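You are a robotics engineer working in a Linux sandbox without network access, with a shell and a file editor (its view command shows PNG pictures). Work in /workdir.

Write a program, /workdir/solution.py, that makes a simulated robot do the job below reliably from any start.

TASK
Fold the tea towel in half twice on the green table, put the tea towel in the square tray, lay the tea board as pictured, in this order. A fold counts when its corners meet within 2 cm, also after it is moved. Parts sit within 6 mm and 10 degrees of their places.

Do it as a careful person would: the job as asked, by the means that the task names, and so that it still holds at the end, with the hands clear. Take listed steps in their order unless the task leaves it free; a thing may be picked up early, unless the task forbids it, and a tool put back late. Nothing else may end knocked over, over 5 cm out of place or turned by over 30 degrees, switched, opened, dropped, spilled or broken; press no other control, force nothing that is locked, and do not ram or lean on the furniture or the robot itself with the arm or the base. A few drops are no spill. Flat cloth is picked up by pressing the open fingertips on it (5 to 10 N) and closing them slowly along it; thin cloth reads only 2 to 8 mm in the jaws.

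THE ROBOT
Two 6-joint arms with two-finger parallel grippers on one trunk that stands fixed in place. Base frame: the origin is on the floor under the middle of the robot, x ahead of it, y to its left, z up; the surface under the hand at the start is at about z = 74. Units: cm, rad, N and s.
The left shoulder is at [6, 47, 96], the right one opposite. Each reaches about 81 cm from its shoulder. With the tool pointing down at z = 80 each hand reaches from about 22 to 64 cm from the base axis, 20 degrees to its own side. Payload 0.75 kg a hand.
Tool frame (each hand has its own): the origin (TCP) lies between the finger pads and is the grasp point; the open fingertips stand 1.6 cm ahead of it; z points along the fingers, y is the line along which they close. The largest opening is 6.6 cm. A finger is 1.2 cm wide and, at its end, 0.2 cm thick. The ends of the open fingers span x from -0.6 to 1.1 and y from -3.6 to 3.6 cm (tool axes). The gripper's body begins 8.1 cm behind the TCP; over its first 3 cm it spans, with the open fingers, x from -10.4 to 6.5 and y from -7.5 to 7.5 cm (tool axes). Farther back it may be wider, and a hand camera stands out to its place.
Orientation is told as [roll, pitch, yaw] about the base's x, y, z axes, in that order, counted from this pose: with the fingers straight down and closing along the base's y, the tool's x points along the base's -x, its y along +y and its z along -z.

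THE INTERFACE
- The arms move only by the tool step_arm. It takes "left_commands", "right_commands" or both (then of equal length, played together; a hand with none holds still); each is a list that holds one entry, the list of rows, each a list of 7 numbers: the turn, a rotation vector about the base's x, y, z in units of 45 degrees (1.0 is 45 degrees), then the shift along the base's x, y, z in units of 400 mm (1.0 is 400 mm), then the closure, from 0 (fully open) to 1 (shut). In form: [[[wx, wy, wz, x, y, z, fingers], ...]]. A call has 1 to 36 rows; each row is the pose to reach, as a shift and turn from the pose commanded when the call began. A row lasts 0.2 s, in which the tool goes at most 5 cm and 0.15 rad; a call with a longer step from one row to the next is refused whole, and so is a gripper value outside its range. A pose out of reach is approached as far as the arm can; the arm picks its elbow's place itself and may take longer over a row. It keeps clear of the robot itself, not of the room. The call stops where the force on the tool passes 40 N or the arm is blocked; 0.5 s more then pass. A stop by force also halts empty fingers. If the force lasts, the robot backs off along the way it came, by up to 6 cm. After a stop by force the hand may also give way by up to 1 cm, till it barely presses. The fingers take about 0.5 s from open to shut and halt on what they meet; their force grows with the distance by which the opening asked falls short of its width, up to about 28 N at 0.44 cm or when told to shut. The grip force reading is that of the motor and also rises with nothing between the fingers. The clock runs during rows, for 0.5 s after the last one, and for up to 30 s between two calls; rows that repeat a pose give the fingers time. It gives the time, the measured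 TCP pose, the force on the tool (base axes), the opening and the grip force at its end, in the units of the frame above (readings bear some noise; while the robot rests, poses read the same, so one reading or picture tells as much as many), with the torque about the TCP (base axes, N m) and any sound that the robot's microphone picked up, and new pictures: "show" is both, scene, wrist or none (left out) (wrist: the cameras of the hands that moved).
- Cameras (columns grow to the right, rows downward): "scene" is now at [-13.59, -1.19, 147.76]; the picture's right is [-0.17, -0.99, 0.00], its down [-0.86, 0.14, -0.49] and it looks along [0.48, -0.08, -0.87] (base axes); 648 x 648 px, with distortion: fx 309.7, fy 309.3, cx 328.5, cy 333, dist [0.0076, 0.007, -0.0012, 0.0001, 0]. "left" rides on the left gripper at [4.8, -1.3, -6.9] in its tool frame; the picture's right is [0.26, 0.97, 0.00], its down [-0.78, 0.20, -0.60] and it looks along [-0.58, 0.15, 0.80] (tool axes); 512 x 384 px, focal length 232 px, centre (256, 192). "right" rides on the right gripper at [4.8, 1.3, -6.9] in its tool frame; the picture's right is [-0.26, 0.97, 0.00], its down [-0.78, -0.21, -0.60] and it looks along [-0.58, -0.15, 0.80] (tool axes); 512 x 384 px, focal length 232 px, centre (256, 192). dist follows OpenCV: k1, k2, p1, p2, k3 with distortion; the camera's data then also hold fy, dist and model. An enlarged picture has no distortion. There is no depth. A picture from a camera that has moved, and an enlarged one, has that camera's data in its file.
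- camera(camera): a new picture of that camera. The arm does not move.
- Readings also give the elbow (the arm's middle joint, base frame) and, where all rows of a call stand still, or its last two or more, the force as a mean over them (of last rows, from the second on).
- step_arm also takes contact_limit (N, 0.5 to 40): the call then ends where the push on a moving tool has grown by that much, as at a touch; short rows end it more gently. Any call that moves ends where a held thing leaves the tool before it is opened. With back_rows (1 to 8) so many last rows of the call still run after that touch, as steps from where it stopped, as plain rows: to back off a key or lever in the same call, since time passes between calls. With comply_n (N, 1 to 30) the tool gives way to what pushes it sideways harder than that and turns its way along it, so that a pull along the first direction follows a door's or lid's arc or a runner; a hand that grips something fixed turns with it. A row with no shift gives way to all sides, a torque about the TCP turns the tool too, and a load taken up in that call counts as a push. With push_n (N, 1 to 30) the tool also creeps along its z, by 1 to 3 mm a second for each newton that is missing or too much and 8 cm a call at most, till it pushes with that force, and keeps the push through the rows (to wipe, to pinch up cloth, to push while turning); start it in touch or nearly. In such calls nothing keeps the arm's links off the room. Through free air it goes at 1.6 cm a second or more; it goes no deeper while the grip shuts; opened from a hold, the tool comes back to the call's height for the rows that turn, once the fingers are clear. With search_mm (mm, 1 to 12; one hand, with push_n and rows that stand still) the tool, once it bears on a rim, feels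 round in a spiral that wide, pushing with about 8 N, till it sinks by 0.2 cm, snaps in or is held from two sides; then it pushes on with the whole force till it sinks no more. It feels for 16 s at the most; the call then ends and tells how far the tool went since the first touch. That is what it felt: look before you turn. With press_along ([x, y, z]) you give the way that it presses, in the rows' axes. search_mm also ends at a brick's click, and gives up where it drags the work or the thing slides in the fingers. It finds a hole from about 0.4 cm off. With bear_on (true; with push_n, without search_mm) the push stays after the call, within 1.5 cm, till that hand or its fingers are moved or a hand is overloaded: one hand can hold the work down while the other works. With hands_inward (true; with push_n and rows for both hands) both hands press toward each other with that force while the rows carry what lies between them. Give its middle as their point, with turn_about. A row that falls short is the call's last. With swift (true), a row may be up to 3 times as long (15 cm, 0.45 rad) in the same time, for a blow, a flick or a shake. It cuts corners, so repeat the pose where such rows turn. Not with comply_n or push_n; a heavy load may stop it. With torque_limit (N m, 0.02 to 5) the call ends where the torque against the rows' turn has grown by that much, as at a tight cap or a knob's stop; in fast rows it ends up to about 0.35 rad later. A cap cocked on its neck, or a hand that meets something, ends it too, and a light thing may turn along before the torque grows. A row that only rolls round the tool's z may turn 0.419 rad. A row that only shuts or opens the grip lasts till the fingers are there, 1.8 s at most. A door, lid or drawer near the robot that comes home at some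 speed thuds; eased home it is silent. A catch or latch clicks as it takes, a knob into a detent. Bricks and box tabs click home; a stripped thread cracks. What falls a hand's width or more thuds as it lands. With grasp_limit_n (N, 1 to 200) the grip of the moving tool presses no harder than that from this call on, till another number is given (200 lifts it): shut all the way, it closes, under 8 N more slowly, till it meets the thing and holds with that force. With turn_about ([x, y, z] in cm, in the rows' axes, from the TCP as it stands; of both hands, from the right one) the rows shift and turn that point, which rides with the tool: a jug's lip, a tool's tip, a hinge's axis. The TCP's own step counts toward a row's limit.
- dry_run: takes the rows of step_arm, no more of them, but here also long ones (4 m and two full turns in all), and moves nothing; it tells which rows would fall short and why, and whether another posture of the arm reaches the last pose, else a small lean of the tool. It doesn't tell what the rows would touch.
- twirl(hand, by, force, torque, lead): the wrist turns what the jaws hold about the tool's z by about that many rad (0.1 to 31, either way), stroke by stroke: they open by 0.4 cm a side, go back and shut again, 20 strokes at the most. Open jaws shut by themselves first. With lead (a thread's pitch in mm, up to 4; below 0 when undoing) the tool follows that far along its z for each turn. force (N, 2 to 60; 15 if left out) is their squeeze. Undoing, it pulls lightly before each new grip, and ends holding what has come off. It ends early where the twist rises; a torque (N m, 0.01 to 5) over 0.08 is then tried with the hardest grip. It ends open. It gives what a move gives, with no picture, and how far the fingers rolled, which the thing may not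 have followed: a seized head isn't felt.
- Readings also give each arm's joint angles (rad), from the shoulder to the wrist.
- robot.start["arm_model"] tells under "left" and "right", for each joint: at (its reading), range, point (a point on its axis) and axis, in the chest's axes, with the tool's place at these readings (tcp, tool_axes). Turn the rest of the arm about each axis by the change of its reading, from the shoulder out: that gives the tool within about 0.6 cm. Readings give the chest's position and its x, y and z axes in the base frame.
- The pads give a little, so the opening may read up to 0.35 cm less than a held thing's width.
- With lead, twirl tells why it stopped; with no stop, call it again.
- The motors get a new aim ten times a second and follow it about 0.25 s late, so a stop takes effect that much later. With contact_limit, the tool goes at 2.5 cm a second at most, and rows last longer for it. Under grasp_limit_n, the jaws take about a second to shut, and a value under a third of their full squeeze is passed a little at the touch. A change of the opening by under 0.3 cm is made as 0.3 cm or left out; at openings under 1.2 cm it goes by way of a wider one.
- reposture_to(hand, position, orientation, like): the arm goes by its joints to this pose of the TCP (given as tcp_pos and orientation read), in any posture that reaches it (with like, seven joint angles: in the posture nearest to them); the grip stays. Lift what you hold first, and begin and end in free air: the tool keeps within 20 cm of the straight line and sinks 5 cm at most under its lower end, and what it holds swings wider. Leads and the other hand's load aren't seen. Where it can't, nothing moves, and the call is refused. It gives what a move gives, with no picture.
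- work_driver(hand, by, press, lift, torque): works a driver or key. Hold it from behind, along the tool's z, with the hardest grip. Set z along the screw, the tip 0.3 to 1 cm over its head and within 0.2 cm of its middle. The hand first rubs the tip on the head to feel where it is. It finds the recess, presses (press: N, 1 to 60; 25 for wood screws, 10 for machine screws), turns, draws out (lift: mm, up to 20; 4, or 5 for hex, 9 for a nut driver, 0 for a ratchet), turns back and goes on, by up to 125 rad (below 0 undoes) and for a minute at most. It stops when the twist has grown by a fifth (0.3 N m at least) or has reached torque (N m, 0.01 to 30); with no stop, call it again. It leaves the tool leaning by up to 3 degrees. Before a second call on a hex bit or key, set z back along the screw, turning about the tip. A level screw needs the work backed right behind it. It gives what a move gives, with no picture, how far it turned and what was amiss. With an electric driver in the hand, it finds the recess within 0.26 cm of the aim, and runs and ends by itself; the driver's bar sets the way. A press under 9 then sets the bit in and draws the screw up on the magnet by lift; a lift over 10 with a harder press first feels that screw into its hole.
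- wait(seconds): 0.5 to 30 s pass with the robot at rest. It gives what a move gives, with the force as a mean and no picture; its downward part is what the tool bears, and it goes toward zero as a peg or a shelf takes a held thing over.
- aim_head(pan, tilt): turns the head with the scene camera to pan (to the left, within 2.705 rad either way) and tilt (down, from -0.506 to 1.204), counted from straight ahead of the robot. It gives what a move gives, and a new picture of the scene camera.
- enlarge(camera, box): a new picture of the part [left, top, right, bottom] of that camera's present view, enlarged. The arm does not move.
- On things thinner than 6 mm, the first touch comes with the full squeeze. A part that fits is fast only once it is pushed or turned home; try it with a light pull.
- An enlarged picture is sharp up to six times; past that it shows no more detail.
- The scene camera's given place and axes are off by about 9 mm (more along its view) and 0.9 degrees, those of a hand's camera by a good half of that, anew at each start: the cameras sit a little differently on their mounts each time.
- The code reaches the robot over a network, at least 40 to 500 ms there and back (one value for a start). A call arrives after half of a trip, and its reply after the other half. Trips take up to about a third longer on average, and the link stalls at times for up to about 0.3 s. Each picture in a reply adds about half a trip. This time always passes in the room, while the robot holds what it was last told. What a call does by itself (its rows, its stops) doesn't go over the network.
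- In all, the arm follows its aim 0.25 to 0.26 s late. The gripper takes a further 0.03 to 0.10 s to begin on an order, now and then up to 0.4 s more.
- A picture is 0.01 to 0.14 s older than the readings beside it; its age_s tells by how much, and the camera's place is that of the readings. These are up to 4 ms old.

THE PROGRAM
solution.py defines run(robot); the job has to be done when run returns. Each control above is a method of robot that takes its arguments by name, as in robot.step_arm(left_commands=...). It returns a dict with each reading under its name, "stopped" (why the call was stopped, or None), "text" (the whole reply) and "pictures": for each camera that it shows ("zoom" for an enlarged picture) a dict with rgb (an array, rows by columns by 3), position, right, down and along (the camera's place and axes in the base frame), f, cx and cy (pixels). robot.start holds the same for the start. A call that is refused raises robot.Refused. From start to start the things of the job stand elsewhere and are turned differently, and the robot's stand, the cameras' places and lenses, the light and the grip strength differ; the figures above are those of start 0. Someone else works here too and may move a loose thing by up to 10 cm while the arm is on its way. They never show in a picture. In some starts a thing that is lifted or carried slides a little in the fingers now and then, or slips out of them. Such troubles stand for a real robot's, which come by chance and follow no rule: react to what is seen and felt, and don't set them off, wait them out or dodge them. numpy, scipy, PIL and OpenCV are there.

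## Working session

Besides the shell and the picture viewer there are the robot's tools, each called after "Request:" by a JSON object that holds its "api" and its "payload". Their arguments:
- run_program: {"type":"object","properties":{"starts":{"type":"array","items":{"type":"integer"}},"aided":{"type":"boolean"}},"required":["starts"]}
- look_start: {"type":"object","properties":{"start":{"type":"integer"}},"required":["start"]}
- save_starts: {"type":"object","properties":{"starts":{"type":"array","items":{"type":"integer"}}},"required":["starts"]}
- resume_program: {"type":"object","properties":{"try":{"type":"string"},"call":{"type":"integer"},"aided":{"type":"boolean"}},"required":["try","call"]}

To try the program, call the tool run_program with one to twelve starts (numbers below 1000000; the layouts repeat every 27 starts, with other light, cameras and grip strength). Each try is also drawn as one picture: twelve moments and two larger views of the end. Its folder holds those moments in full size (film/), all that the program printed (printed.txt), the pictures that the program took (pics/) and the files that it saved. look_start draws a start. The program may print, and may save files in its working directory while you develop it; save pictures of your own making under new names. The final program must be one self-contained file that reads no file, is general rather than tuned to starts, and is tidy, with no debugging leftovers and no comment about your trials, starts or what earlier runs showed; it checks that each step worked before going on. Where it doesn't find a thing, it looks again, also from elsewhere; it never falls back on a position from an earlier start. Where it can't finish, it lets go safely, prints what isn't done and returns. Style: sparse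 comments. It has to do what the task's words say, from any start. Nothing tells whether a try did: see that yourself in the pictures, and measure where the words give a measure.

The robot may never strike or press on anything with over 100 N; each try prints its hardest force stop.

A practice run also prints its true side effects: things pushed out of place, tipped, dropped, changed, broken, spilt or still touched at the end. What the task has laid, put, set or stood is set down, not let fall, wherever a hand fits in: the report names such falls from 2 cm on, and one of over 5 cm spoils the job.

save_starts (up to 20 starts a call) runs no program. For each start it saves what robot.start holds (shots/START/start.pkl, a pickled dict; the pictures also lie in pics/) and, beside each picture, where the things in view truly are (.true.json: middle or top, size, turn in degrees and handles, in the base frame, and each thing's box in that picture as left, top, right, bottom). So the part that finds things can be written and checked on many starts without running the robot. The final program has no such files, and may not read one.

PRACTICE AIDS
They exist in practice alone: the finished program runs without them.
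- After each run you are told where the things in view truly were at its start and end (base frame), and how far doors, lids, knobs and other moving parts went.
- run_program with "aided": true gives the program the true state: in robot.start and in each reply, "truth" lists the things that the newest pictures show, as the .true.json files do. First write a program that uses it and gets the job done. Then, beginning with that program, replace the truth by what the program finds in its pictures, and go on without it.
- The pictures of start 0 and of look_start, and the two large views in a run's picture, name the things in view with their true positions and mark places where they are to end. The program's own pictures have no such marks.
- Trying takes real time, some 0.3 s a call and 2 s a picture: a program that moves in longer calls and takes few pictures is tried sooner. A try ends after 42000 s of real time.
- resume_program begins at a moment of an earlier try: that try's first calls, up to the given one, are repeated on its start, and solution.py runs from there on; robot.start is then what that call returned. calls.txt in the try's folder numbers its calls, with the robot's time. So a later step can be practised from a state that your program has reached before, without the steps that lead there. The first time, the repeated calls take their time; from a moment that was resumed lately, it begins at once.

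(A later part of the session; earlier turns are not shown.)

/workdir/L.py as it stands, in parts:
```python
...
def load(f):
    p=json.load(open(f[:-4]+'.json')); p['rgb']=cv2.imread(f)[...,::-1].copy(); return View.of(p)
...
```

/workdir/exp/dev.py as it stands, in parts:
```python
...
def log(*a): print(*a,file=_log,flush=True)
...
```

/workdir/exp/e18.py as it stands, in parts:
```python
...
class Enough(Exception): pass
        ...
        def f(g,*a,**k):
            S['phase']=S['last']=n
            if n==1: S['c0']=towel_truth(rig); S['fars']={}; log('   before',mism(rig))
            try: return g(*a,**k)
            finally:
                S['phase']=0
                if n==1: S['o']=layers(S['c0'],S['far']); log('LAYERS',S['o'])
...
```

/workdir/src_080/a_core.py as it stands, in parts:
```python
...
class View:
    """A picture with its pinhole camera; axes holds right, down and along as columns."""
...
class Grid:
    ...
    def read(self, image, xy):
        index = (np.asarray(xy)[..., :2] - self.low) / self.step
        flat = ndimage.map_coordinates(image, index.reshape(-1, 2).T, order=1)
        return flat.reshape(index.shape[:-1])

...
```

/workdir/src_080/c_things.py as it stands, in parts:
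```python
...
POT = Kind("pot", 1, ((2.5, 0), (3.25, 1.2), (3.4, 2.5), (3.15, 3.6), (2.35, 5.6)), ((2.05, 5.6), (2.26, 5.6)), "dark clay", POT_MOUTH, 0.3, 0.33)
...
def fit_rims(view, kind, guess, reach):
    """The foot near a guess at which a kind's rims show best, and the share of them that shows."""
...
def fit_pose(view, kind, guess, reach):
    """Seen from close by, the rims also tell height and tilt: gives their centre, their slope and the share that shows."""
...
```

```bash
cd /workdir; sed -n 1,75p src/c_things.py; sed -n 1,110p src/e_porter.py
```

```text
# ---------------------------------------------------------------- finding the tea things

@dataclass(frozen=True)
class Hold:
    height: float   # at which the fingers take a thing
    depth: float    # how far the fingertips go past that
    width: float    # between the fingers there

    def jaws(self, clearance=1.2):
        """The opening that leaves the fingers clear."""
        return 0.6 if self is POT_MOUTH else min(JAW, self.width + 2 * clearance)


POT_MOUTH, POT_WALL = Hold(5.6, 1.3, 2.2), Hold(5.6, 1.6, 0.75)


@dataclass(frozen=True)
class Kind:
    name: str
    count: int
    outline: tuple  # as (radius, height)
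    rims: tuple     # circular edges, as (radius, height)
    face: str       # the tone inside the first rim
    usual: Hold
    sink: float     # how deep it sits in its place
    play: float     # how far off that place it may sit

    @property
    def radius(self):
        return max(radius for radius, _ in self.outline)

    @property
    def height(self):
        return self.outline[-1][1]

    @property
    def span(self):
        return 6.6 if self is POT else self.radius

    @property
    def to_rim(self):
        return self.rims[0][1] * UP

    def hold(self, lean):
        """The fingers spread inside the pot's mouth; where they lean too far for that, they pinch its wall."""
        return POT_WALL if self is POT and lean > 0.45 else self.usual


STAND = Kind("cup stand", 3, ((2.85, 0), (2.85, 1.15)), ((2.86, 1.15), (1.83, 1.15)), "clay", Hold(0.85, 0.4, 5.7), 0.3, 0.33)
CUP = Kind("cup", 3, ((1.55, 0), (2.45, 1.5), (2.7, 4.0)), ((2.7, 4.0), (2.42, 4.0)), "white", Hold(3.6, 1.4, 5.4), 0.4, 0.4)
POT = Kind("pot", 1, ((2.5, 0), (3.25, 1.2), (3.4, 2.5), (3.15, 3.6), (2.35, 5.6)), ((2.05, 5.6), (2.26, 5.6)), "dark clay", POT_MOUTH, 0.3, 0.33)
INFUSER = Kind("infuser", 1, ((1.75, 0), (2.4, 3.55)), ((2.4, 3.55), (1.54, 3.55)), "steel", Hold(3.45, 0.8, 4.8), 3.35, 0.75)
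LID = Kind("lid", 1, ((1.4, 0), (2.5, 0.5), (2.5, 0.7), (0.7, 3.0)), ((2.54, 0.72),), "clay", Hold(2.4, 0.65, 1.4), 0.5, 0.5)
KINDS = (POT, CUP, INFUSER, STAND, LID)
# The centre lines of the pot's handle and spout, as (distance from the axis toward the handle, height, radius).
POT_LIMBS = (np.array([[3.0, 4.35, 0.4], [4.1, 4.55, 0.4], [5.1, 4.75, 0.4], [5.9, 4.3, 0.4], [6.15, 3.3, 0.4],
                       [5.9, 2.4, 0.4], [5.1, 1.95, 0.4], [3.4, 1.65, 0.4]]),
             np.array([[-3.4, 2.7, 0.8], [-4.6, 3.2, 0.65], [-5.2, 4.2, 0.45], [-5.55, 5.0, 0.35]]))
CIRCLE = heading(np.linspace(0, 2 * np.pi, 72, endpoint=False))


@dataclass(eq=False)
class Thing:
    kind: Kind
    foot: np.ndarray
    yaw: float = 0.0
    proof: float = 0.0
    tilt: float = 0.0


def fill_hull(mask, pixels, value=1):
    hull = cv2.convexHull(np.round(np.reshape(pixels, (-1, 2))).astype(np.int32))
    cv2.fillConvexPoly(mask, hull, value)


# ---------------------------------------------------------------- planning grasps and ways

LEANS = np.radians([0, 10, 20, 30, 38, 45, 50, 55, 60])
YAWS = np.radians(np.arange(0, 360, 10))
LIMB_JAWS = 2.8


@cache
def gripper_points(opening):
    """Points on the gripper's hull in tool axes, each with how far it lies behind the fingertips."""
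    points = [[x, side * (opening / 2 + y), TIP - back] for back in (0, 0.7, 1.4, 2.2, 3.5, 5, 6.5, 8) for side in (1, -1)
              for x in (-0.6 - 0.1 * back, 0, 0.6 + 0.22 * back) for y in (0, 0.3 + 0.33 * back)]
    points += [[x, y, -6.4] for x in (3.0, 6.5) for y in (-2.5, 0, 2.5)]
    points += [[x, y, z] for x in (-3.5, 0, 3.5) for y in (-7.5, -5.2, 5.2, 7.5) for z in (-8.1, -12)]
    points += [[x, y, z] for z, back in ((-8.1, -10.4), (-10.7, -10.4), (-13.3, -12.3), (-16, -12.3))
               for x in np.linspace(back, 6.5, 8) for y in (-3.3, 0, 3.3)]
    points += [[x, y, z] for x in (-5, 0, 5) for y in (-4, 0, 4) for z in (-19, -22.5)]
    return np.array(points), np.minimum(TIP - np.array(points)[:, 2], 9)


class Room:
    """Tells how far the gripper stays from a map of heights."""

    def __init__(self, heights):
        self.levels = TABLE + np.r_[np.arange(0, 10, 0.25), 20]
        self.gaps = np.stack([MAP.distance_to(heights > level + 0.01) for level in self.levels]) - MAP.step / 2

    def spare(self, position, axes, opening):
        points, back = gripper_points(opening)
        points = position + points @ axes.T
        level = np.searchsorted(self.levels, points[:, 2] + 0.05 - 0.1 * back) - 1
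        gaps = self.gaps[(np.maximum(level, 0), *MAP.index(points))]
        return np.where((level < 0) & (back > 2), -1, gaps - 0.08 * back).min()


def grasp_pose(thing, lean, yaw):
    hold, axes = thing.kind.hold(lean), tool(yaw, lean, yaw)
    point = at([0, 0], hold.height + (0.1 if thing.kind is POT else 0.3) * np.sin(lean))
    if hold is POT_WALL:
        side = 1 if np.sin(yaw - thing.yaw) > 0 else -1
        axes = turn(0.36 * side * at(heading(yaw), 0.0)) @ axes
        point = at(2.1 * side * left_of(heading(yaw)) - 0.5 * np.sin(lean) * heading(yaw), hold.height)
    return thing.foot + point + (hold.depth - TIP) * axes[:, 2], axes


def grasp_costs(hand, thing, room):
    """What each grasp costs, by lean and by yaw from the thing's own; infinite if blocked or out of reach."""
    costs = np.full((len(LEANS), len(YAWS)), np.inf)
    distance = norm((thing.foot - SHOULDER[hand])[:2])
    off = np.abs(wrap(thing.yaw + YAWS - bearing(hand, thing.foot)))
    for row, lean in enumerate(LEANS[:5] if thing.kind is POT else LEANS):
        near_enough = np.hypot(distance - 22 * np.sin(lean) * np.cos(off), 20 * np.sin(lean) * np.sin(off)) < 60
        for column in np.flatnonzero(near_enough & (off < (1.5 if row and distance > 40 else 2.7))):
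            position, axes = grasp_pose(thing, lean, thing.yaw + YAWS[column])
            spare = room.spare(position, axes, thing.kind.hold(lean).jaws())
            effort = strain(hand, position, axes) if spare > 0.1 else 1
            if effort < 1:
                costs[row, column] = 1.5 * effort ** 2 + 3 * max(0, 1 - spare) + 0.15 * off[column]
    return costs + LEANS[:, None] * (1.5 if thing.kind in (CUP, INFUSER, LID) else 2.5)


def limb_grasps(hand, pot):
    """Poses that pinch the pot's handle or its spout, each with a cost."""
    limb = at(heading(pot.yaw), 0.0)
    for lean, off, side in product(LEANS[2:], (0.0, -0.25, 0.25, -0.5, 0.5), (1, -1)):
        along = tool(0, lean, bearing(hand, pot.foot) + off)[:, 2]
        facing, normal = unit(at(along, 0.0)) @ limb, np.cross(UP, limb)
        grasps = [(0.0, (4.6 + 0.7 * facing ** 2) * limb + 4.65 * UP, np.cross(limb, along))] if facing < 0.6 else []
        grasps += [(0.5, 4.1 * UP - 5.15 * limb, normal - (normal @ along) * along)] if facing > 0.7 else []
        for cost, point, closing in grasps:
            closing = side * unit(closing)
            axes = np.c_[np.cross(closing, along), closing, along]
            yield cost + 2 * lean + abs(off) + 2 * (1 - abs(facing)), pot.foot + point + (0.9 - TIP) * along, axes


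def plan_pull(scene, hand, pot):
    """The pose and the shift that draw the pot toward a hand's shoulder over free table, or None."""
    heights = scene.heights([pot])
    room, own, gap = Room(heights), Room(np.maximum(body_heights(pot), TABLE)), MAP.distance_to(heights > TABLE)
    spine, radii = pot.foot[:2] + np.outer([-5.2, -3, 0, 3, 5.8], heading(pot.yaw)), np.array([0.7, 1.2, POT.radius, 1.0, 0.8])
    shifts = [-length * heading(bearing(hand, pot.foot) + off) for length in range(4, 15) for off in np.arange(-0.9, 1, 0.3)]
    shifts = [shift for shift in shifts if shrunk(scene.ground, 4.5 / MAP.step)[MAP.index(pot.foot[:2] + shift)]
              and all(np.all(gap[MAP.index(spine + part * shift)] > radii + 1.2 * part) for part in (0.25, 0.5, 0.75, 1))]
    grasps = [(cost + 2 * strain(hand, position, axes, 1.6) ** 2, position, axes) for cost, position, axes in limb_grasps(hand, pot)
              if own.spare(position, axes, LIMB_JAWS) > 0.1 and strain(hand, position, axes, 1.6) < 1]
    for shift in sorted(shifts, key=lambda shift: max(norm((pot.foot - SHOULDER[hand])[:2] + shift), 61) + 0.1 * norm(shift)):
        for _, position, axes in sorted(grasps, key=lambda grasp: grasp[0]):
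            if all(room.spare(position + at(part * shift, 0.0), axes, LIMB_JAWS) > 0.4 for part in (0, 0.33, 0.67, 1)):
                return position, axes, at(shift, 0.0)
    return None


@dataclass
class Plan:
    cost: float
    hand: str
    lean: float
    taking: float   # the hand's yaw from the thing's own, where it is taken and where it is set down
    setting: float


def best_plan(kind, taking, setting):
    """Join the grasp costs of both hands at two places. The pot keeps its yaw in the hand."""
    plans = []
    for hand in HANDS:
        if kind is POT:
            total = taking[hand] + setting[hand]
            row, first = np.unravel_index(np.argmin(total), total.shape)
```

```bash
cd /workdir; ls runs/080_start84/w053* runs/080_start101/w055* runs/080_start100/w054*; python3 - <<'EOF'
import cv2,numpy as np
ims=[cv2.resize(cv2.imread(p),(512,384)) for p in ['runs/080_start84/w0536_observe.jpg','runs/080_start101/w0557_observe.jpg','runs/080_start100/w0543_in_hand.jpg','runs/080_start100/w0549_observe.jpg']]
cv2.imwrite('pics/a.png',np.vstack([np.hstack(ims[:2]),np.hstack(ims[2:])]))
EOF
sed -n 75,175p src/c_things.py
```

```text
runs/080_start100/w0543_in_hand.jpg
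runs/080_start100/w0543_in_hand.pkl
runs/080_start100/w0549_observe.jpg
runs/080_start100/w0549_observe.pkl
runs/080_start101/w0551_observe.jpg
runs/080_start101/w0551_observe.pkl
runs/080_start101/w0557_observe.jpg
runs/080_start101/w0557_observe.pkl
runs/080_start101/w0559_observe.jpg
runs/080_start101/w0559_observe.pkl
runs/080_start84/w0536_observe.jpg
runs/080_start84/w0536_observe.pkl
runs/080_start84/w0538_observe.jpg
runs/080_start84/w0538_observe.pkl
    cv2.fillConvexPoly(mask, hull, value)
    return mask


def silhouette(view, thing):
    mask = np.zeros(view.rgb.shape[:2], np.uint8)
    fill_hull(mask, view.project(thing.foot + np.vstack([at(r * CIRCLE, z) for r, z in thing.kind.outline])))
    for limb in POT_LIMBS if thing.kind is POT else ():
        points = thing.foot + at(limb[:, :1] * heading(thing.yaw), limb[:, 1])
        discs = view.project(points)[:, None] + (limb[:, 2] * view.pixels_per_cm(points))[:, None, None] * CIRCLE
        for k in range(len(limb) - 1):
            fill_hull(mask, discs[k:k + 2])
    return mask


def edges(view, grid, centre):
    """The products of the picture's slopes on the level plane through a point."""
    pixel = 1 / grid.step / view.pixels_per_cm(centre)
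    blur = max(0.7, 0.6 * pixel)
    plane = cv2.GaussianBlur(grid.rectify(view, view.levels, centre[2]), (0, 0), blur)
    dx, dy = (slope * np.float32(np.hypot(blur, 1.2 * pixel)) for slope in np.gradient(plane, axis=(0, 1)))
    return np.stack([dx * dx, dx * dy, dy * dy]).sum(-1)


def edge_votes(products, c, s):
    """How clearly edges show that run across the direction (c, s), from 0 to 1."""
    xx, xy, yy = products
    across = np.abs(c * c * xx + 2 * c * s * xy + s * s * yy)
    edge = np.maximum(np.sqrt(across) - 2 * np.sqrt(np.abs(xx + yy - across)), 0)
    return edge / (edge + 0.08)


def fit_rims(view, kind, guess, reach):
    """The foot near a guess at which a kind's rims show best, and the share of them that shows."""
    step, n = 0.04, int(reach / 0.04)
    half = n + int(max(kind.rims)[0] / step) + 3
    products = edges(view, Grid(guess[:2] - half * step, guess[:2] + (half + 0.5) * step, step), guess + kind.to_rim)
    votes = []
    for (radius, _), (c, s) in product(kind.rims, CIRCLE.tolist()):
        i, j = round(half - n + radius * c / step), round(half - n + radius * s / step)
        votes.append(edge_votes(products[:, i:i + 2 * n + 1, j:j + 2 * n + 1], c, s))
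    score = cv2.GaussianBlur(np.mean(votes, 0), (0, 0), 1.0)
    i, j = np.unravel_index(np.argmax(score), score.shape)
    return guess + [(i - n) * step, (j - n) * step, 0], np.mean(np.array(votes)[:, i, j] > 0.25)


def fit_pose(view, kind, guess, reach):
    """Seen from close by, the rims also tell height and tilt: gives their centre, their slope and the share that shows."""
    sight = guess + kind.to_rim - view.position
    sight = sight / sight[2]
    level = [fit_rims(view, kind, guess + rise * sight, reach) for rise in np.arange(-1.2, 1.21, 0.15)]
    rims, normals = np.vstack([radius * CIRCLE for radius, _ in kind.rims]), np.tile(CIRCLE, (len(kind.rims), 1))
    steps = np.random.default_rng(0).standard_normal((12, 200, 5)) * [0.12, 0.12, 0.25, 0.08, 0.08]
    fits = []
    for foot, _ in sorted(level, key=lambda fit: -fit[1])[:4]:
        centre = foot + kind.to_rim
        grid = Grid(centre[:2] - 4.5, centre[:2] + 4.5, 0.03)
        products, best = edges(view, grid, centre), np.zeros(5)
        for size, step in zip(np.geomspace(1, 0.08, len(steps)), steps):
            trials = best + size * step
            middles, slopes = centre + at(trials, 0.0) + trials[:, 2:3] * sight, trials[:, 3:]
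            rises = slopes @ rims.T
            points = middles[:, None] + at(rims - rises[..., None] * slopes[:, None] / 2, rises)
            cells = (view.on_plane(view.project(points), centre[2])[..., :2] - grid.low) / grid.step
            votes = edge_votes([sample(image, cells[..., ::-1]) for image in products], *normals.T)
            good = np.argsort(0.3 * norm(slopes) ** 2 - votes.mean(1))[:8]
            best = trials[good].mean(0)
        fits.append((votes[good].mean(), middles[good].mean(0), best[3:], np.mean(votes[good] > 0.25)))
    return max(fits, key=lambda fit: fit[0])[1:]


def pot_yaw(view, foot):
    pixel, pad = view.project(foot + 3 * UP), 9 * view.pixels_per_cm(foot)
    (left, top), (right, bottom) = np.maximum(pixel - pad, 0).astype(int), (pixel + pad).astype(int)
    part = View(view.rgb[top:bottom, left:right], view.f, view.centre - [left, top], view.position, view.axes)
    red, light, blue = np.moveaxis(view.levels[top:bottom, left:right], -1, 0)
    worth = np.clip((red + blue - 2 * light - 0.22) / 0.15, -1, 1) * (red - light > 0.2) - (red - light < 0.1)

    def best(yaws):
        return max(yaws, key=lambda yaw: (worth * silhouette(part, Thing(POT, foot, yaw))).sum())

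    return best(best(np.radians(np.arange(0, 360, 5))) + np.radians(np.arange(-4, 5)))


def find(view, kind, low, high, floor):
    """Things of a kind that stand at a height within a box, the best shown first."""
    grid = Grid(np.subtract(low, 4), np.add(high, 4), 0.2)
    edge, height = kind.rims[0]
    face = grid.rectify(view, view.tones[kind.face], floor + height)
    match = grid.ring_mean(face, 0, edge - 0.25) - 0.65 * grid.ring_mean(face, edge + 0.3, edge + 1.0)
    match = cv2.GaussianBlur(match, (0, 0), 1.5) * np.all((grid.xy >= low) & (grid.xy <= high), -1)
    found = []
    for _ in range(15):
        if match.max() < 0.4:
            break
        guess = at(grid.peak(match), floor)
        match[norm(grid.xy - guess[:2]) < 3.0] = 0
        foot, proof = fit_rims(view, kind, guess, 0.8)
        if proof > 0.4:
            found.append(Thing(kind, foot, pot_yaw(view, foot) if kind is POT else 0.0, proof))
    return sorted(found, key=lambda thing: -thing.proof)
```

View /workdir/pics/a.png

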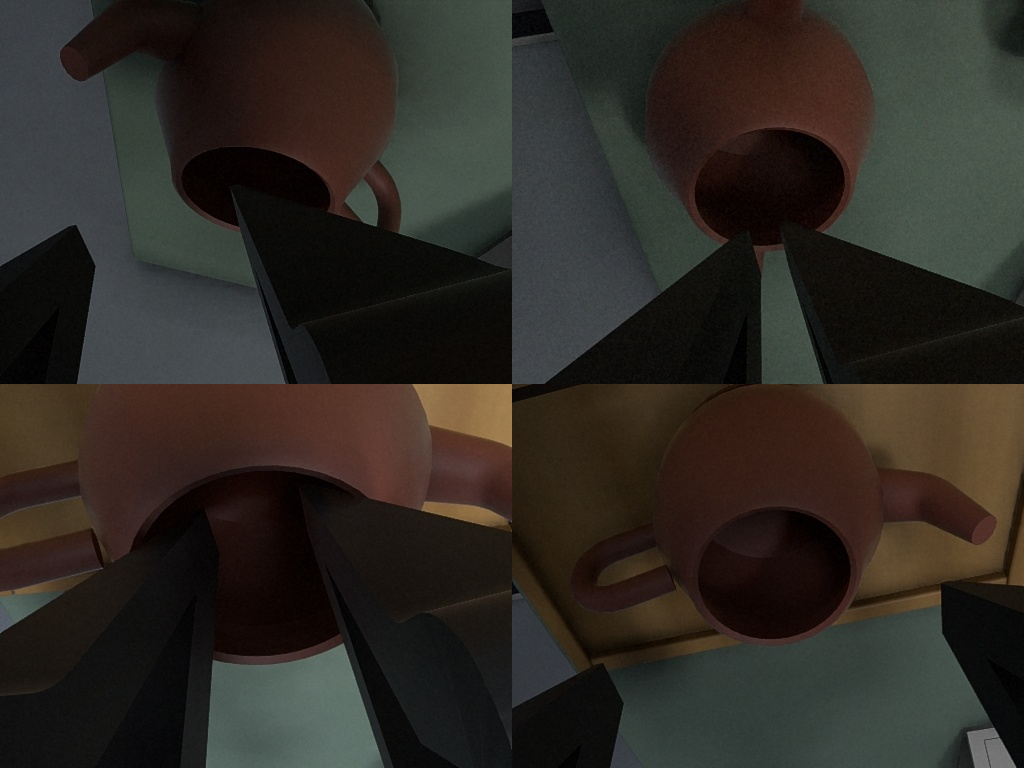

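```bash
cd /workdir; cat L.py | head -20; cat > pv.py <<'EOF'
import glob,pickle,sys
exec(''.join(open(f).read() for f in sorted(glob.glob('/workdir/src/*.py'))))
np.set_printoptions(linewidth=200,suppress=True,precision=2)
rows=[]
for p in sorted(glob.glob('runs/07[6-9]_start*/w*_*.pkl')+glob.glob('runs/080_start*/w*_*.pkl')):
    d=pickle.load(open(p,'rb'))
    if d['kind']!='pot' or d['true'] is None: continue
    v=View(cv2.imread(p[:-3]+'jpg')[...,::-1].copy(),d['f'],d['centre'],d['position'],d['axes'],d['green'])
    exp=d['exp']; t,tilt=d['true']; held='in_hand' in p
    foot,proof=fit_rims(v,POT,exp,1.2); c,s,b=fit_pose(v,POT,exp,0.7 if held else 1.2)
    rows.append((p,held,exp,t,tilt,foot,proof,c,s,b,v.position))
pickle.dump(rows,open('pv.pkl','wb'))
EOF
time python3 pv.py; python3 - <<'EOF'
import pickle,numpy as np
np.set_printoptions(linewidth=200,suppress=True,precision=2)
R=pickle.load(open('/workdir/pv.pkl','rb')); n=np.linalg.norm
print('absent',sorted(round(r[6],2) for r in R if not r[1] and n((r[2]-r[3])[:2])>3)[-6:],sorted(round(r[9],2) for r in R if not r[1] and n((r[2]-r[3])[:2])>3)[-6:])
print('present',[(round(r[6],2),round(float(n((r[5]-r[3])[:2])),1)) for r in sorted((r for r in R if not r[1] and n((r[2]-r[3])[:2])<1.2),key=lambda r:r[6])][:24])
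for r in R:
    p,held,exp,t,tilt,foot,proof,c,s,b,cam=r
    if held and exp[2]>77:
        u=(cam-exp)[:2]; u=u/n(u); e=(c-[0,0,5.6]-t); print(p[5:18],'held err',e,'toward cam %.2f aside %.2f'%(e[:2]@u,np.cross(u,e[:2])),'tilt',tilt,'slope',s,'%.2f'%b,'camdir',u)
EOF
```

```text
import glob,json,pickle,os
exec(''.join(open(f).read() for f in sorted(glob.glob('/workdir/src/*.py'))))
np.set_printoptions(linewidth=200,suppress=True,precision=2)
def load(f):
    p=json.load(open(f[:-4]+'.json')); p['rgb']=cv2.imread(f)[...,::-1].copy(); return View.of(p)
def save(f,rgb): cv2.imwrite(f,np.ascontiguousarray(rgb[...,::-1]))
def asview(d): return View(d['rgb'],d['f'],d['centre'],d['position'],d['axes'])
def rig_of(d):
    c=pickle.load(open(d+'/calib.pkl','rb')); r=Rig.__new__(Rig); r.errors=c['errors']; r.head_errors=c['head']; r.mount=c['mount']; r.green={k:load(d+f'/pics/000_{k}.png').table_colour() for k in ('scene','left','right')}; return r,c
def snapview(f):
    d=pickle.load(open(f[:-4]+'.pkl','rb')); v=View(cv2.imread(f)[...,::-1].copy(),d['f'],d['centre'],d['position'],d['axes'],d['green']); v.corners=d['corners']; return v
def top(v,c,half=19,step=.04,z=TABLE+.1,marks=()):
    g=Grid(np.array(c[:2])-half,np.array(c[:2])+half-step/2,step); im=np.ascontiguousarray(g.rectify(v,v.rgb,z))
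    for k,p in enumerate(marks):
        i,j=g.index(p); cv2.circle(im,(int(j),int(i)),4,(255,0,0),1)
    return np.ascontiguousarray(im[::-1,::-1])
absent [np.float64(0.36), np.float64(0.36), np.float64(0.36), np.float64(0.37), np.float64(0.38), np.float64(0.4)] [np.float64(0.59), np.float64(0.59), np.float64(0.59), np.float64(0.6), np.float64(0.61), np.float64(0.62)]
present [(np.float64(0.49), 0.3), (np.float64(0.51), 0.6), (np.float64(0.51), 0.6), (np.float64(0.52), 0.2), (np.float64(0.52), 0.6), (np.float64(0.53), 0.2), (np.float64(0.53), 0.6), (np.float64(0.55), 0.0), (np.float64(0.55), 0.6), (np.float64(0.56), 0.3), (np.float64(0.56), 0.1), (np.float64(0.56), 0.2), (np.float64(0.56), 0.1), (np.float64(0.56), 0.2), (np.float64(0.56), 0.6), (np.float64(0.56), 0.3), (np.float64(0.56), 0.1), (np.float64(0.57), 0.2), (np.float64(0.57), 0.2), (np.float64(0.57), 0.0), (np.float64(0.58), 0.6), (np.float64(0.58), 0.0), (np.float64(0.59), 0.6), (np.float64(0.6), 0.1)]
079_start31/w held err [ 0.02 -0.24  0.09] toward cam 0.03 aside 0.24 tilt 1 slope [0.06 0.03] 0.54 camdir [-0.98 -0.22]
079_start35/w held err [ 0.03 -0.15  0.09] toward cam -0.05 aside 0.14 tilt 1 slope [ 0.02 -0.02] 0.48 camdir [-0.99  0.1 ]
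079_start38/w held err [-0.    0.29  0.2 ] toward cam 0.16 aside -0.24 tilt 2 slope [ 0.03 -0.03] 0.55 camdir [-0.82  0.57]
079_start42/w held err [-0.02  0.25  0.16] toward cam -0.22 aside -0.11 tilt 1 slope [-0.    0.05] 0.54 camdir [-0.37 -0.93]
079_start43/w held err [0.07 0.19 0.05] toward cam 0.12 aside -0.16 tilt 1 slope [ 0.02 -0.05] 0.47 camdir [-0.52  0.85]
079_start45/w held err [0.05 0.24 0.16] toward cam 0.02 aside -0.24 tilt 1 slope [0.04 0.  ] 0.48 camdir [-0.95  0.31]
079_start49/w held err [-0.29  0.4   0.46] toward cam 0.46 aside -0.17 tilt 1 slope [-0.01  0.  ] 0.49 camdir [-0.84  0.54]
079_start51/w held err [ 0.14 -0.13  0.24] toward cam 0.19 aside 0.04 tilt 3 slope [-0.08  0.02] 0.57 camdir [ 0.56 -0.83]
079_start66/w held err [0.07 0.38 0.29] toward cam 0.12 aside -0.37 tilt 2 slope [ 0.03 -0.02] 0.52 camdir [-0.88  0.47]
080_start100/ held err [ 0.25  0.06 -0.06] toward cam -0.25 aside -0.06 tilt 1 slope [0.07 0.03] 0.44 camdir [-1.    0.03]
080_start101/ held err [0.15 0.26 0.24] toward cam 0.22 aside -0.20 tilt 3 slope [-0.01 -0.05] 0.40 camdir [-0.21  0.98]
080_start104/ held err [-0.01  0.28  0.03] toward cam -0.23 aside -0.15 tilt 1 slope [-0.    0.04] 0.51 camdir [-0.53 -0.85]
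080_start105/ held err [ 0.2  -0.05  0.38] toward cam 0.02 aside -0.20 tilt 3 slope [-0.05 -0.05] 0.46 camdir [0.35 0.94]
080_start106/ held err [0.04 0.28 0.11] toward cam -0.14 aside -0.25 tilt 1 slope [0.03 0.04] 0.54 camdir [-0.93 -0.37]
080_start107/ held err [0.15 0.13 0.47] toward cam -0.18 aside 0.07 tilt 4 slope [-0.03  0.09] 0.52 camdir [-0.48 -0.88]
080_start107/ held err [0.09 0.1  0.  ] toward cam -0.13 aside -0.05 tilt 1 slope [0.03 0.08] 0.50 camdir [-0.87 -0.49]
080_start81/w held err [0.03 0.31 0.16] toward cam 0.12 aside -0.29 tilt 3 slope [ 0.07 -0.08] 0.49 camdir [-0.88  0.47]
080_start82/w held err [-0.03 -0.11 -0.06] toward cam -0.12 aside 0.02 tilt 1 slope [ 0.   -0.05] 0.43 camdir [0.08 1.  ]
080_start84/w held err [0.07 0.07 0.18] toward cam 0.01 aside -0.10 tilt 2 slope [ 0.09 -0.03] 0.55 camdir [-0.68  0.73]
080_start86/w held err [ 0.09  0.45 -0.08] toward cam -0.46 aside 0.02 tilt 1 slope [-0.03  0.06] 0.45 camdir [-0.15 -0.99]
080_start98/w held err [0.05 0.11 0.4 ] toward cam -0.10 aside 0.06 tilt 3 slope [-0.03  0.03] 0.47 camdir [ 0.06 -1.  ]
080_start99/w held err [ 0.11  0.17 -0.09] toward cam -0.12 aside -0.17 tilt 0 slope [0.06 0.03] 0.51 camdir [-1.   -0.02]
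real	1m19.979s
user	1m16.252s
sys	0m1.728s
<stdin>:9: DeprecationWarning: Arrays of 2-dimensional vectors are deprecated. Use arrays of 3-dimensional vectors instead. (deprecated in NumPy 2.0)
```

```bash
cd /workdir; python3 - <<'EOF'
import pickle,numpy as np,re,glob
np.set_printoptions(linewidth=200,suppress=True,precision=2)
R=pickle.load(open('/workdir/pv.pkl','rb')); n=np.linalg.norm
for d in sorted({r[0].split('/')[1] for r in R}):
    L=open(f'runs/{d}/log.txt').read(); f=re.findall(r'FINAL small clay pot (.*)',L)
    rr=[r for r in R if d+'/' in r[0]]; h=[r for r in rr if r[1] and r[2][2]>76.8]; o=[r for r in rr if not r[1] and r[2][2]>75 and n((r[2]-r[3])[:2])<1.2]
    tk=re.findall(r'carry pot.*<(\w+ c\S+ l\d+ \S+)> -> True',L)
    if not h or not o: continue
    h,o=h[-1],o[-1]
    print(d[:3],d[9:],tk[-1][0],tk[-1].split()[2:], 'held: seen-exp',(h[7]-h[2])[:2],'true-exp',(h[3]-h[2])[:2],'| laid true',(o[3]-o[2]),'seen',(o[5]-o[2])[:2],'slope',o[8],'%.2f %.2f'%(o[6],o[9]),'|',f[0].split('yaw')[0].split('off')[1][:5],o[4])
EOF
```

```text
079 31 r ['l10', '290>290'] held: seen-exp [-0.08  0.07] true-exp [-0.1   0.31] | laid true [-0.    0.29  0.  ] seen [0.08 0.16] slope [0.02 0.01] 0.82 0.85 |  0.31 0
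079 35 r ['l10', '280>280'] held: seen-exp [0.14 0.13] true-exp [0.1  0.27] | laid true [-0.11  0.02  0.  ] seen [-0.08 -0.08] slope [ 0.02 -0.  ] 0.81 0.94 |  0.18 0
079 38 r ['l0', '70>70'] held: seen-exp [-0.06  0.1 ] true-exp [-0.06 -0.19] | laid true [-0.06 -0.4   0.  ] seen [-0.08 -0.12] slope [-0.   -0.01] 0.78 0.85 |  0.41 0
079 42 r ['l0', '170>170'] held: seen-exp [ 0.05 -0.13] true-exp [ 0.07 -0.37] | laid true [ 0.   -0.25  0.  ] seen [-0.04  0.04] slope [0.04 0.04] 0.77 0.88 |  0.22 0
079 43 r ['l20', '40>40'] held: seen-exp [-0.08 -0.04] true-exp [-0.15 -0.23] | laid true [ 0.1  -0.22  0.  ] seen [0.12 0.04] slope [0.05 0.03] 0.80 0.84 |  0.22 0
079 45 r ['l0', '100>100'] held: seen-exp [-0.07  0.03] true-exp [-0.12 -0.2 ] | laid true [-0.09 -0.27  0.  ] seen [-0.04 -0.04] slope [ 0.   -0.01] 0.78 0.85 |  0.38 0
079 49 r ['l20', '70>70'] held: seen-exp [-0.18  0.18] true-exp [ 0.11 -0.22] | laid true [-0.1  -0.34  0.  ] seen [ 0.04 -0.12] slope [ 0.   -0.01] 0.77 0.81 |  0.22 0
079 51 r ['l0', '40>40'] held: seen-exp [ 0.13 -0.25] true-exp [-0.01 -0.12] | laid true [0.1  0.14 0.  ] seen [ 0.08 -0.08] slope [ 0.05 -0.02] 0.83 0.88 |  0.25 0
079 66 r ['l0', '80>80'] held: seen-exp [-0.18  0.11] true-exp [-0.25 -0.26] | laid true [ 0.09 -0.32  0.  ] seen [0.2 0. ] slope [-0.01 -0.02] 0.74 0.85 |  0.18 0
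080 100 r ['l10', '100>100'] held: seen-exp [0.22 0.02] true-exp [-0.03 -0.04] | laid true [-0.2  -0.03 -0.1 ] seen [0.12 0.12] slope [-0.03  0.02] 0.74 0.82 |  0.22 3
080 101 r ['l20', '20>20'] held: seen-exp [-0.05  0.22] true-exp [-0.21 -0.04] | laid true [-0.2  -0.29 -0.1 ] seen [0.08 0.  ] slope [-0.01  0.02] 0.72 0.82 |  0.32 3
080 104 r ['l10', '160>160'] held: seen-exp [-0.01  0.2 ] true-exp [-0.   -0.08] | laid true [-0.1  -0.33  0.  ] seen [-0.12 -0.12] slope [0.02 0.03] 0.81 0.82 |  0.31 0
080 105 r ['l20', '170>170'] held: seen-exp [-0.03  0.02] true-exp [-0.23  0.07] | laid true [-0.1   0.23  0.  ] seen [-0.16  0.12] slope [0.04 0.01] 0.81 0.82 |  0.25 0
080 106 r ['l0', '130>130'] held: seen-exp [0.26 0.3 ] true-exp [0.22 0.02] | laid true [-0.01 -0.2   0.  ] seen [0.08 0.  ] slope [ 0.   -0.02] 0.81 0.86 |  0.05 0
080 107 r ['l0', '130>130'] held: seen-exp [ 0.06 -0.03] true-exp [-0.03 -0.14] | laid true [-0.1  -0.16  0.  ] seen [-0.04  0.  ] slope [0.05 0.04] 0.74 0.85 |  0.22 0
080 81 r ['l20', '70>70'] held: seen-exp [ 0.07 -0.1 ] true-exp [ 0.04 -0.41] | laid true [-0.25 -0.15 -0.2 ] seen [0.04 0.08] slope [-0.01  0.05] 0.69 0.79 |  0.18 4
080 82 r ['l20', '10>10'] held: seen-exp [ 0.22 -0.25] true-exp [ 0.24 -0.13] | laid true [ 0. -0.  0.] seen [0.08 0.2 ] slope [-0.01 -0.  ] 0.75 0.82 |  0.05 0
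080 84 r ['l0', '70>70'] held: seen-exp [-0.07 -0.04] true-exp [-0.14 -0.11] | laid true [-0.1 -0.2  0. ] seen [-0.04 -0.08] slope [0.06 0.03] 0.81 0.91 |  0.30 0
080 86 r ['l20', '180>180'] held: seen-exp [0.09 0.35] true-exp [-0.   -0.11] | laid true [-0.09 -0.38 -0.2 ] seen [ 0.2  -0.12] slope [ 0.01 -0.02] 0.74 0.84 |  0.50 3
080 98 r ['l20', '190>190'] held: seen-exp [-0.04 -0.37] true-exp [-0.09 -0.48] | laid true [-0.2  -0.29  0.  ] seen [-0.08  0.  ] slope [0.03 0.03] 0.79 0.90 |  0.32 0
080 99 r ['l0', '110>110'] held: seen-exp [ 0.06 -0.08] true-exp [-0.05 -0.24] | laid true [-0.12 -0.08  0.  ] seen [-0.08  0.08] slope [0.04 0.02] 0.72 0.83 |  0.04 0
```

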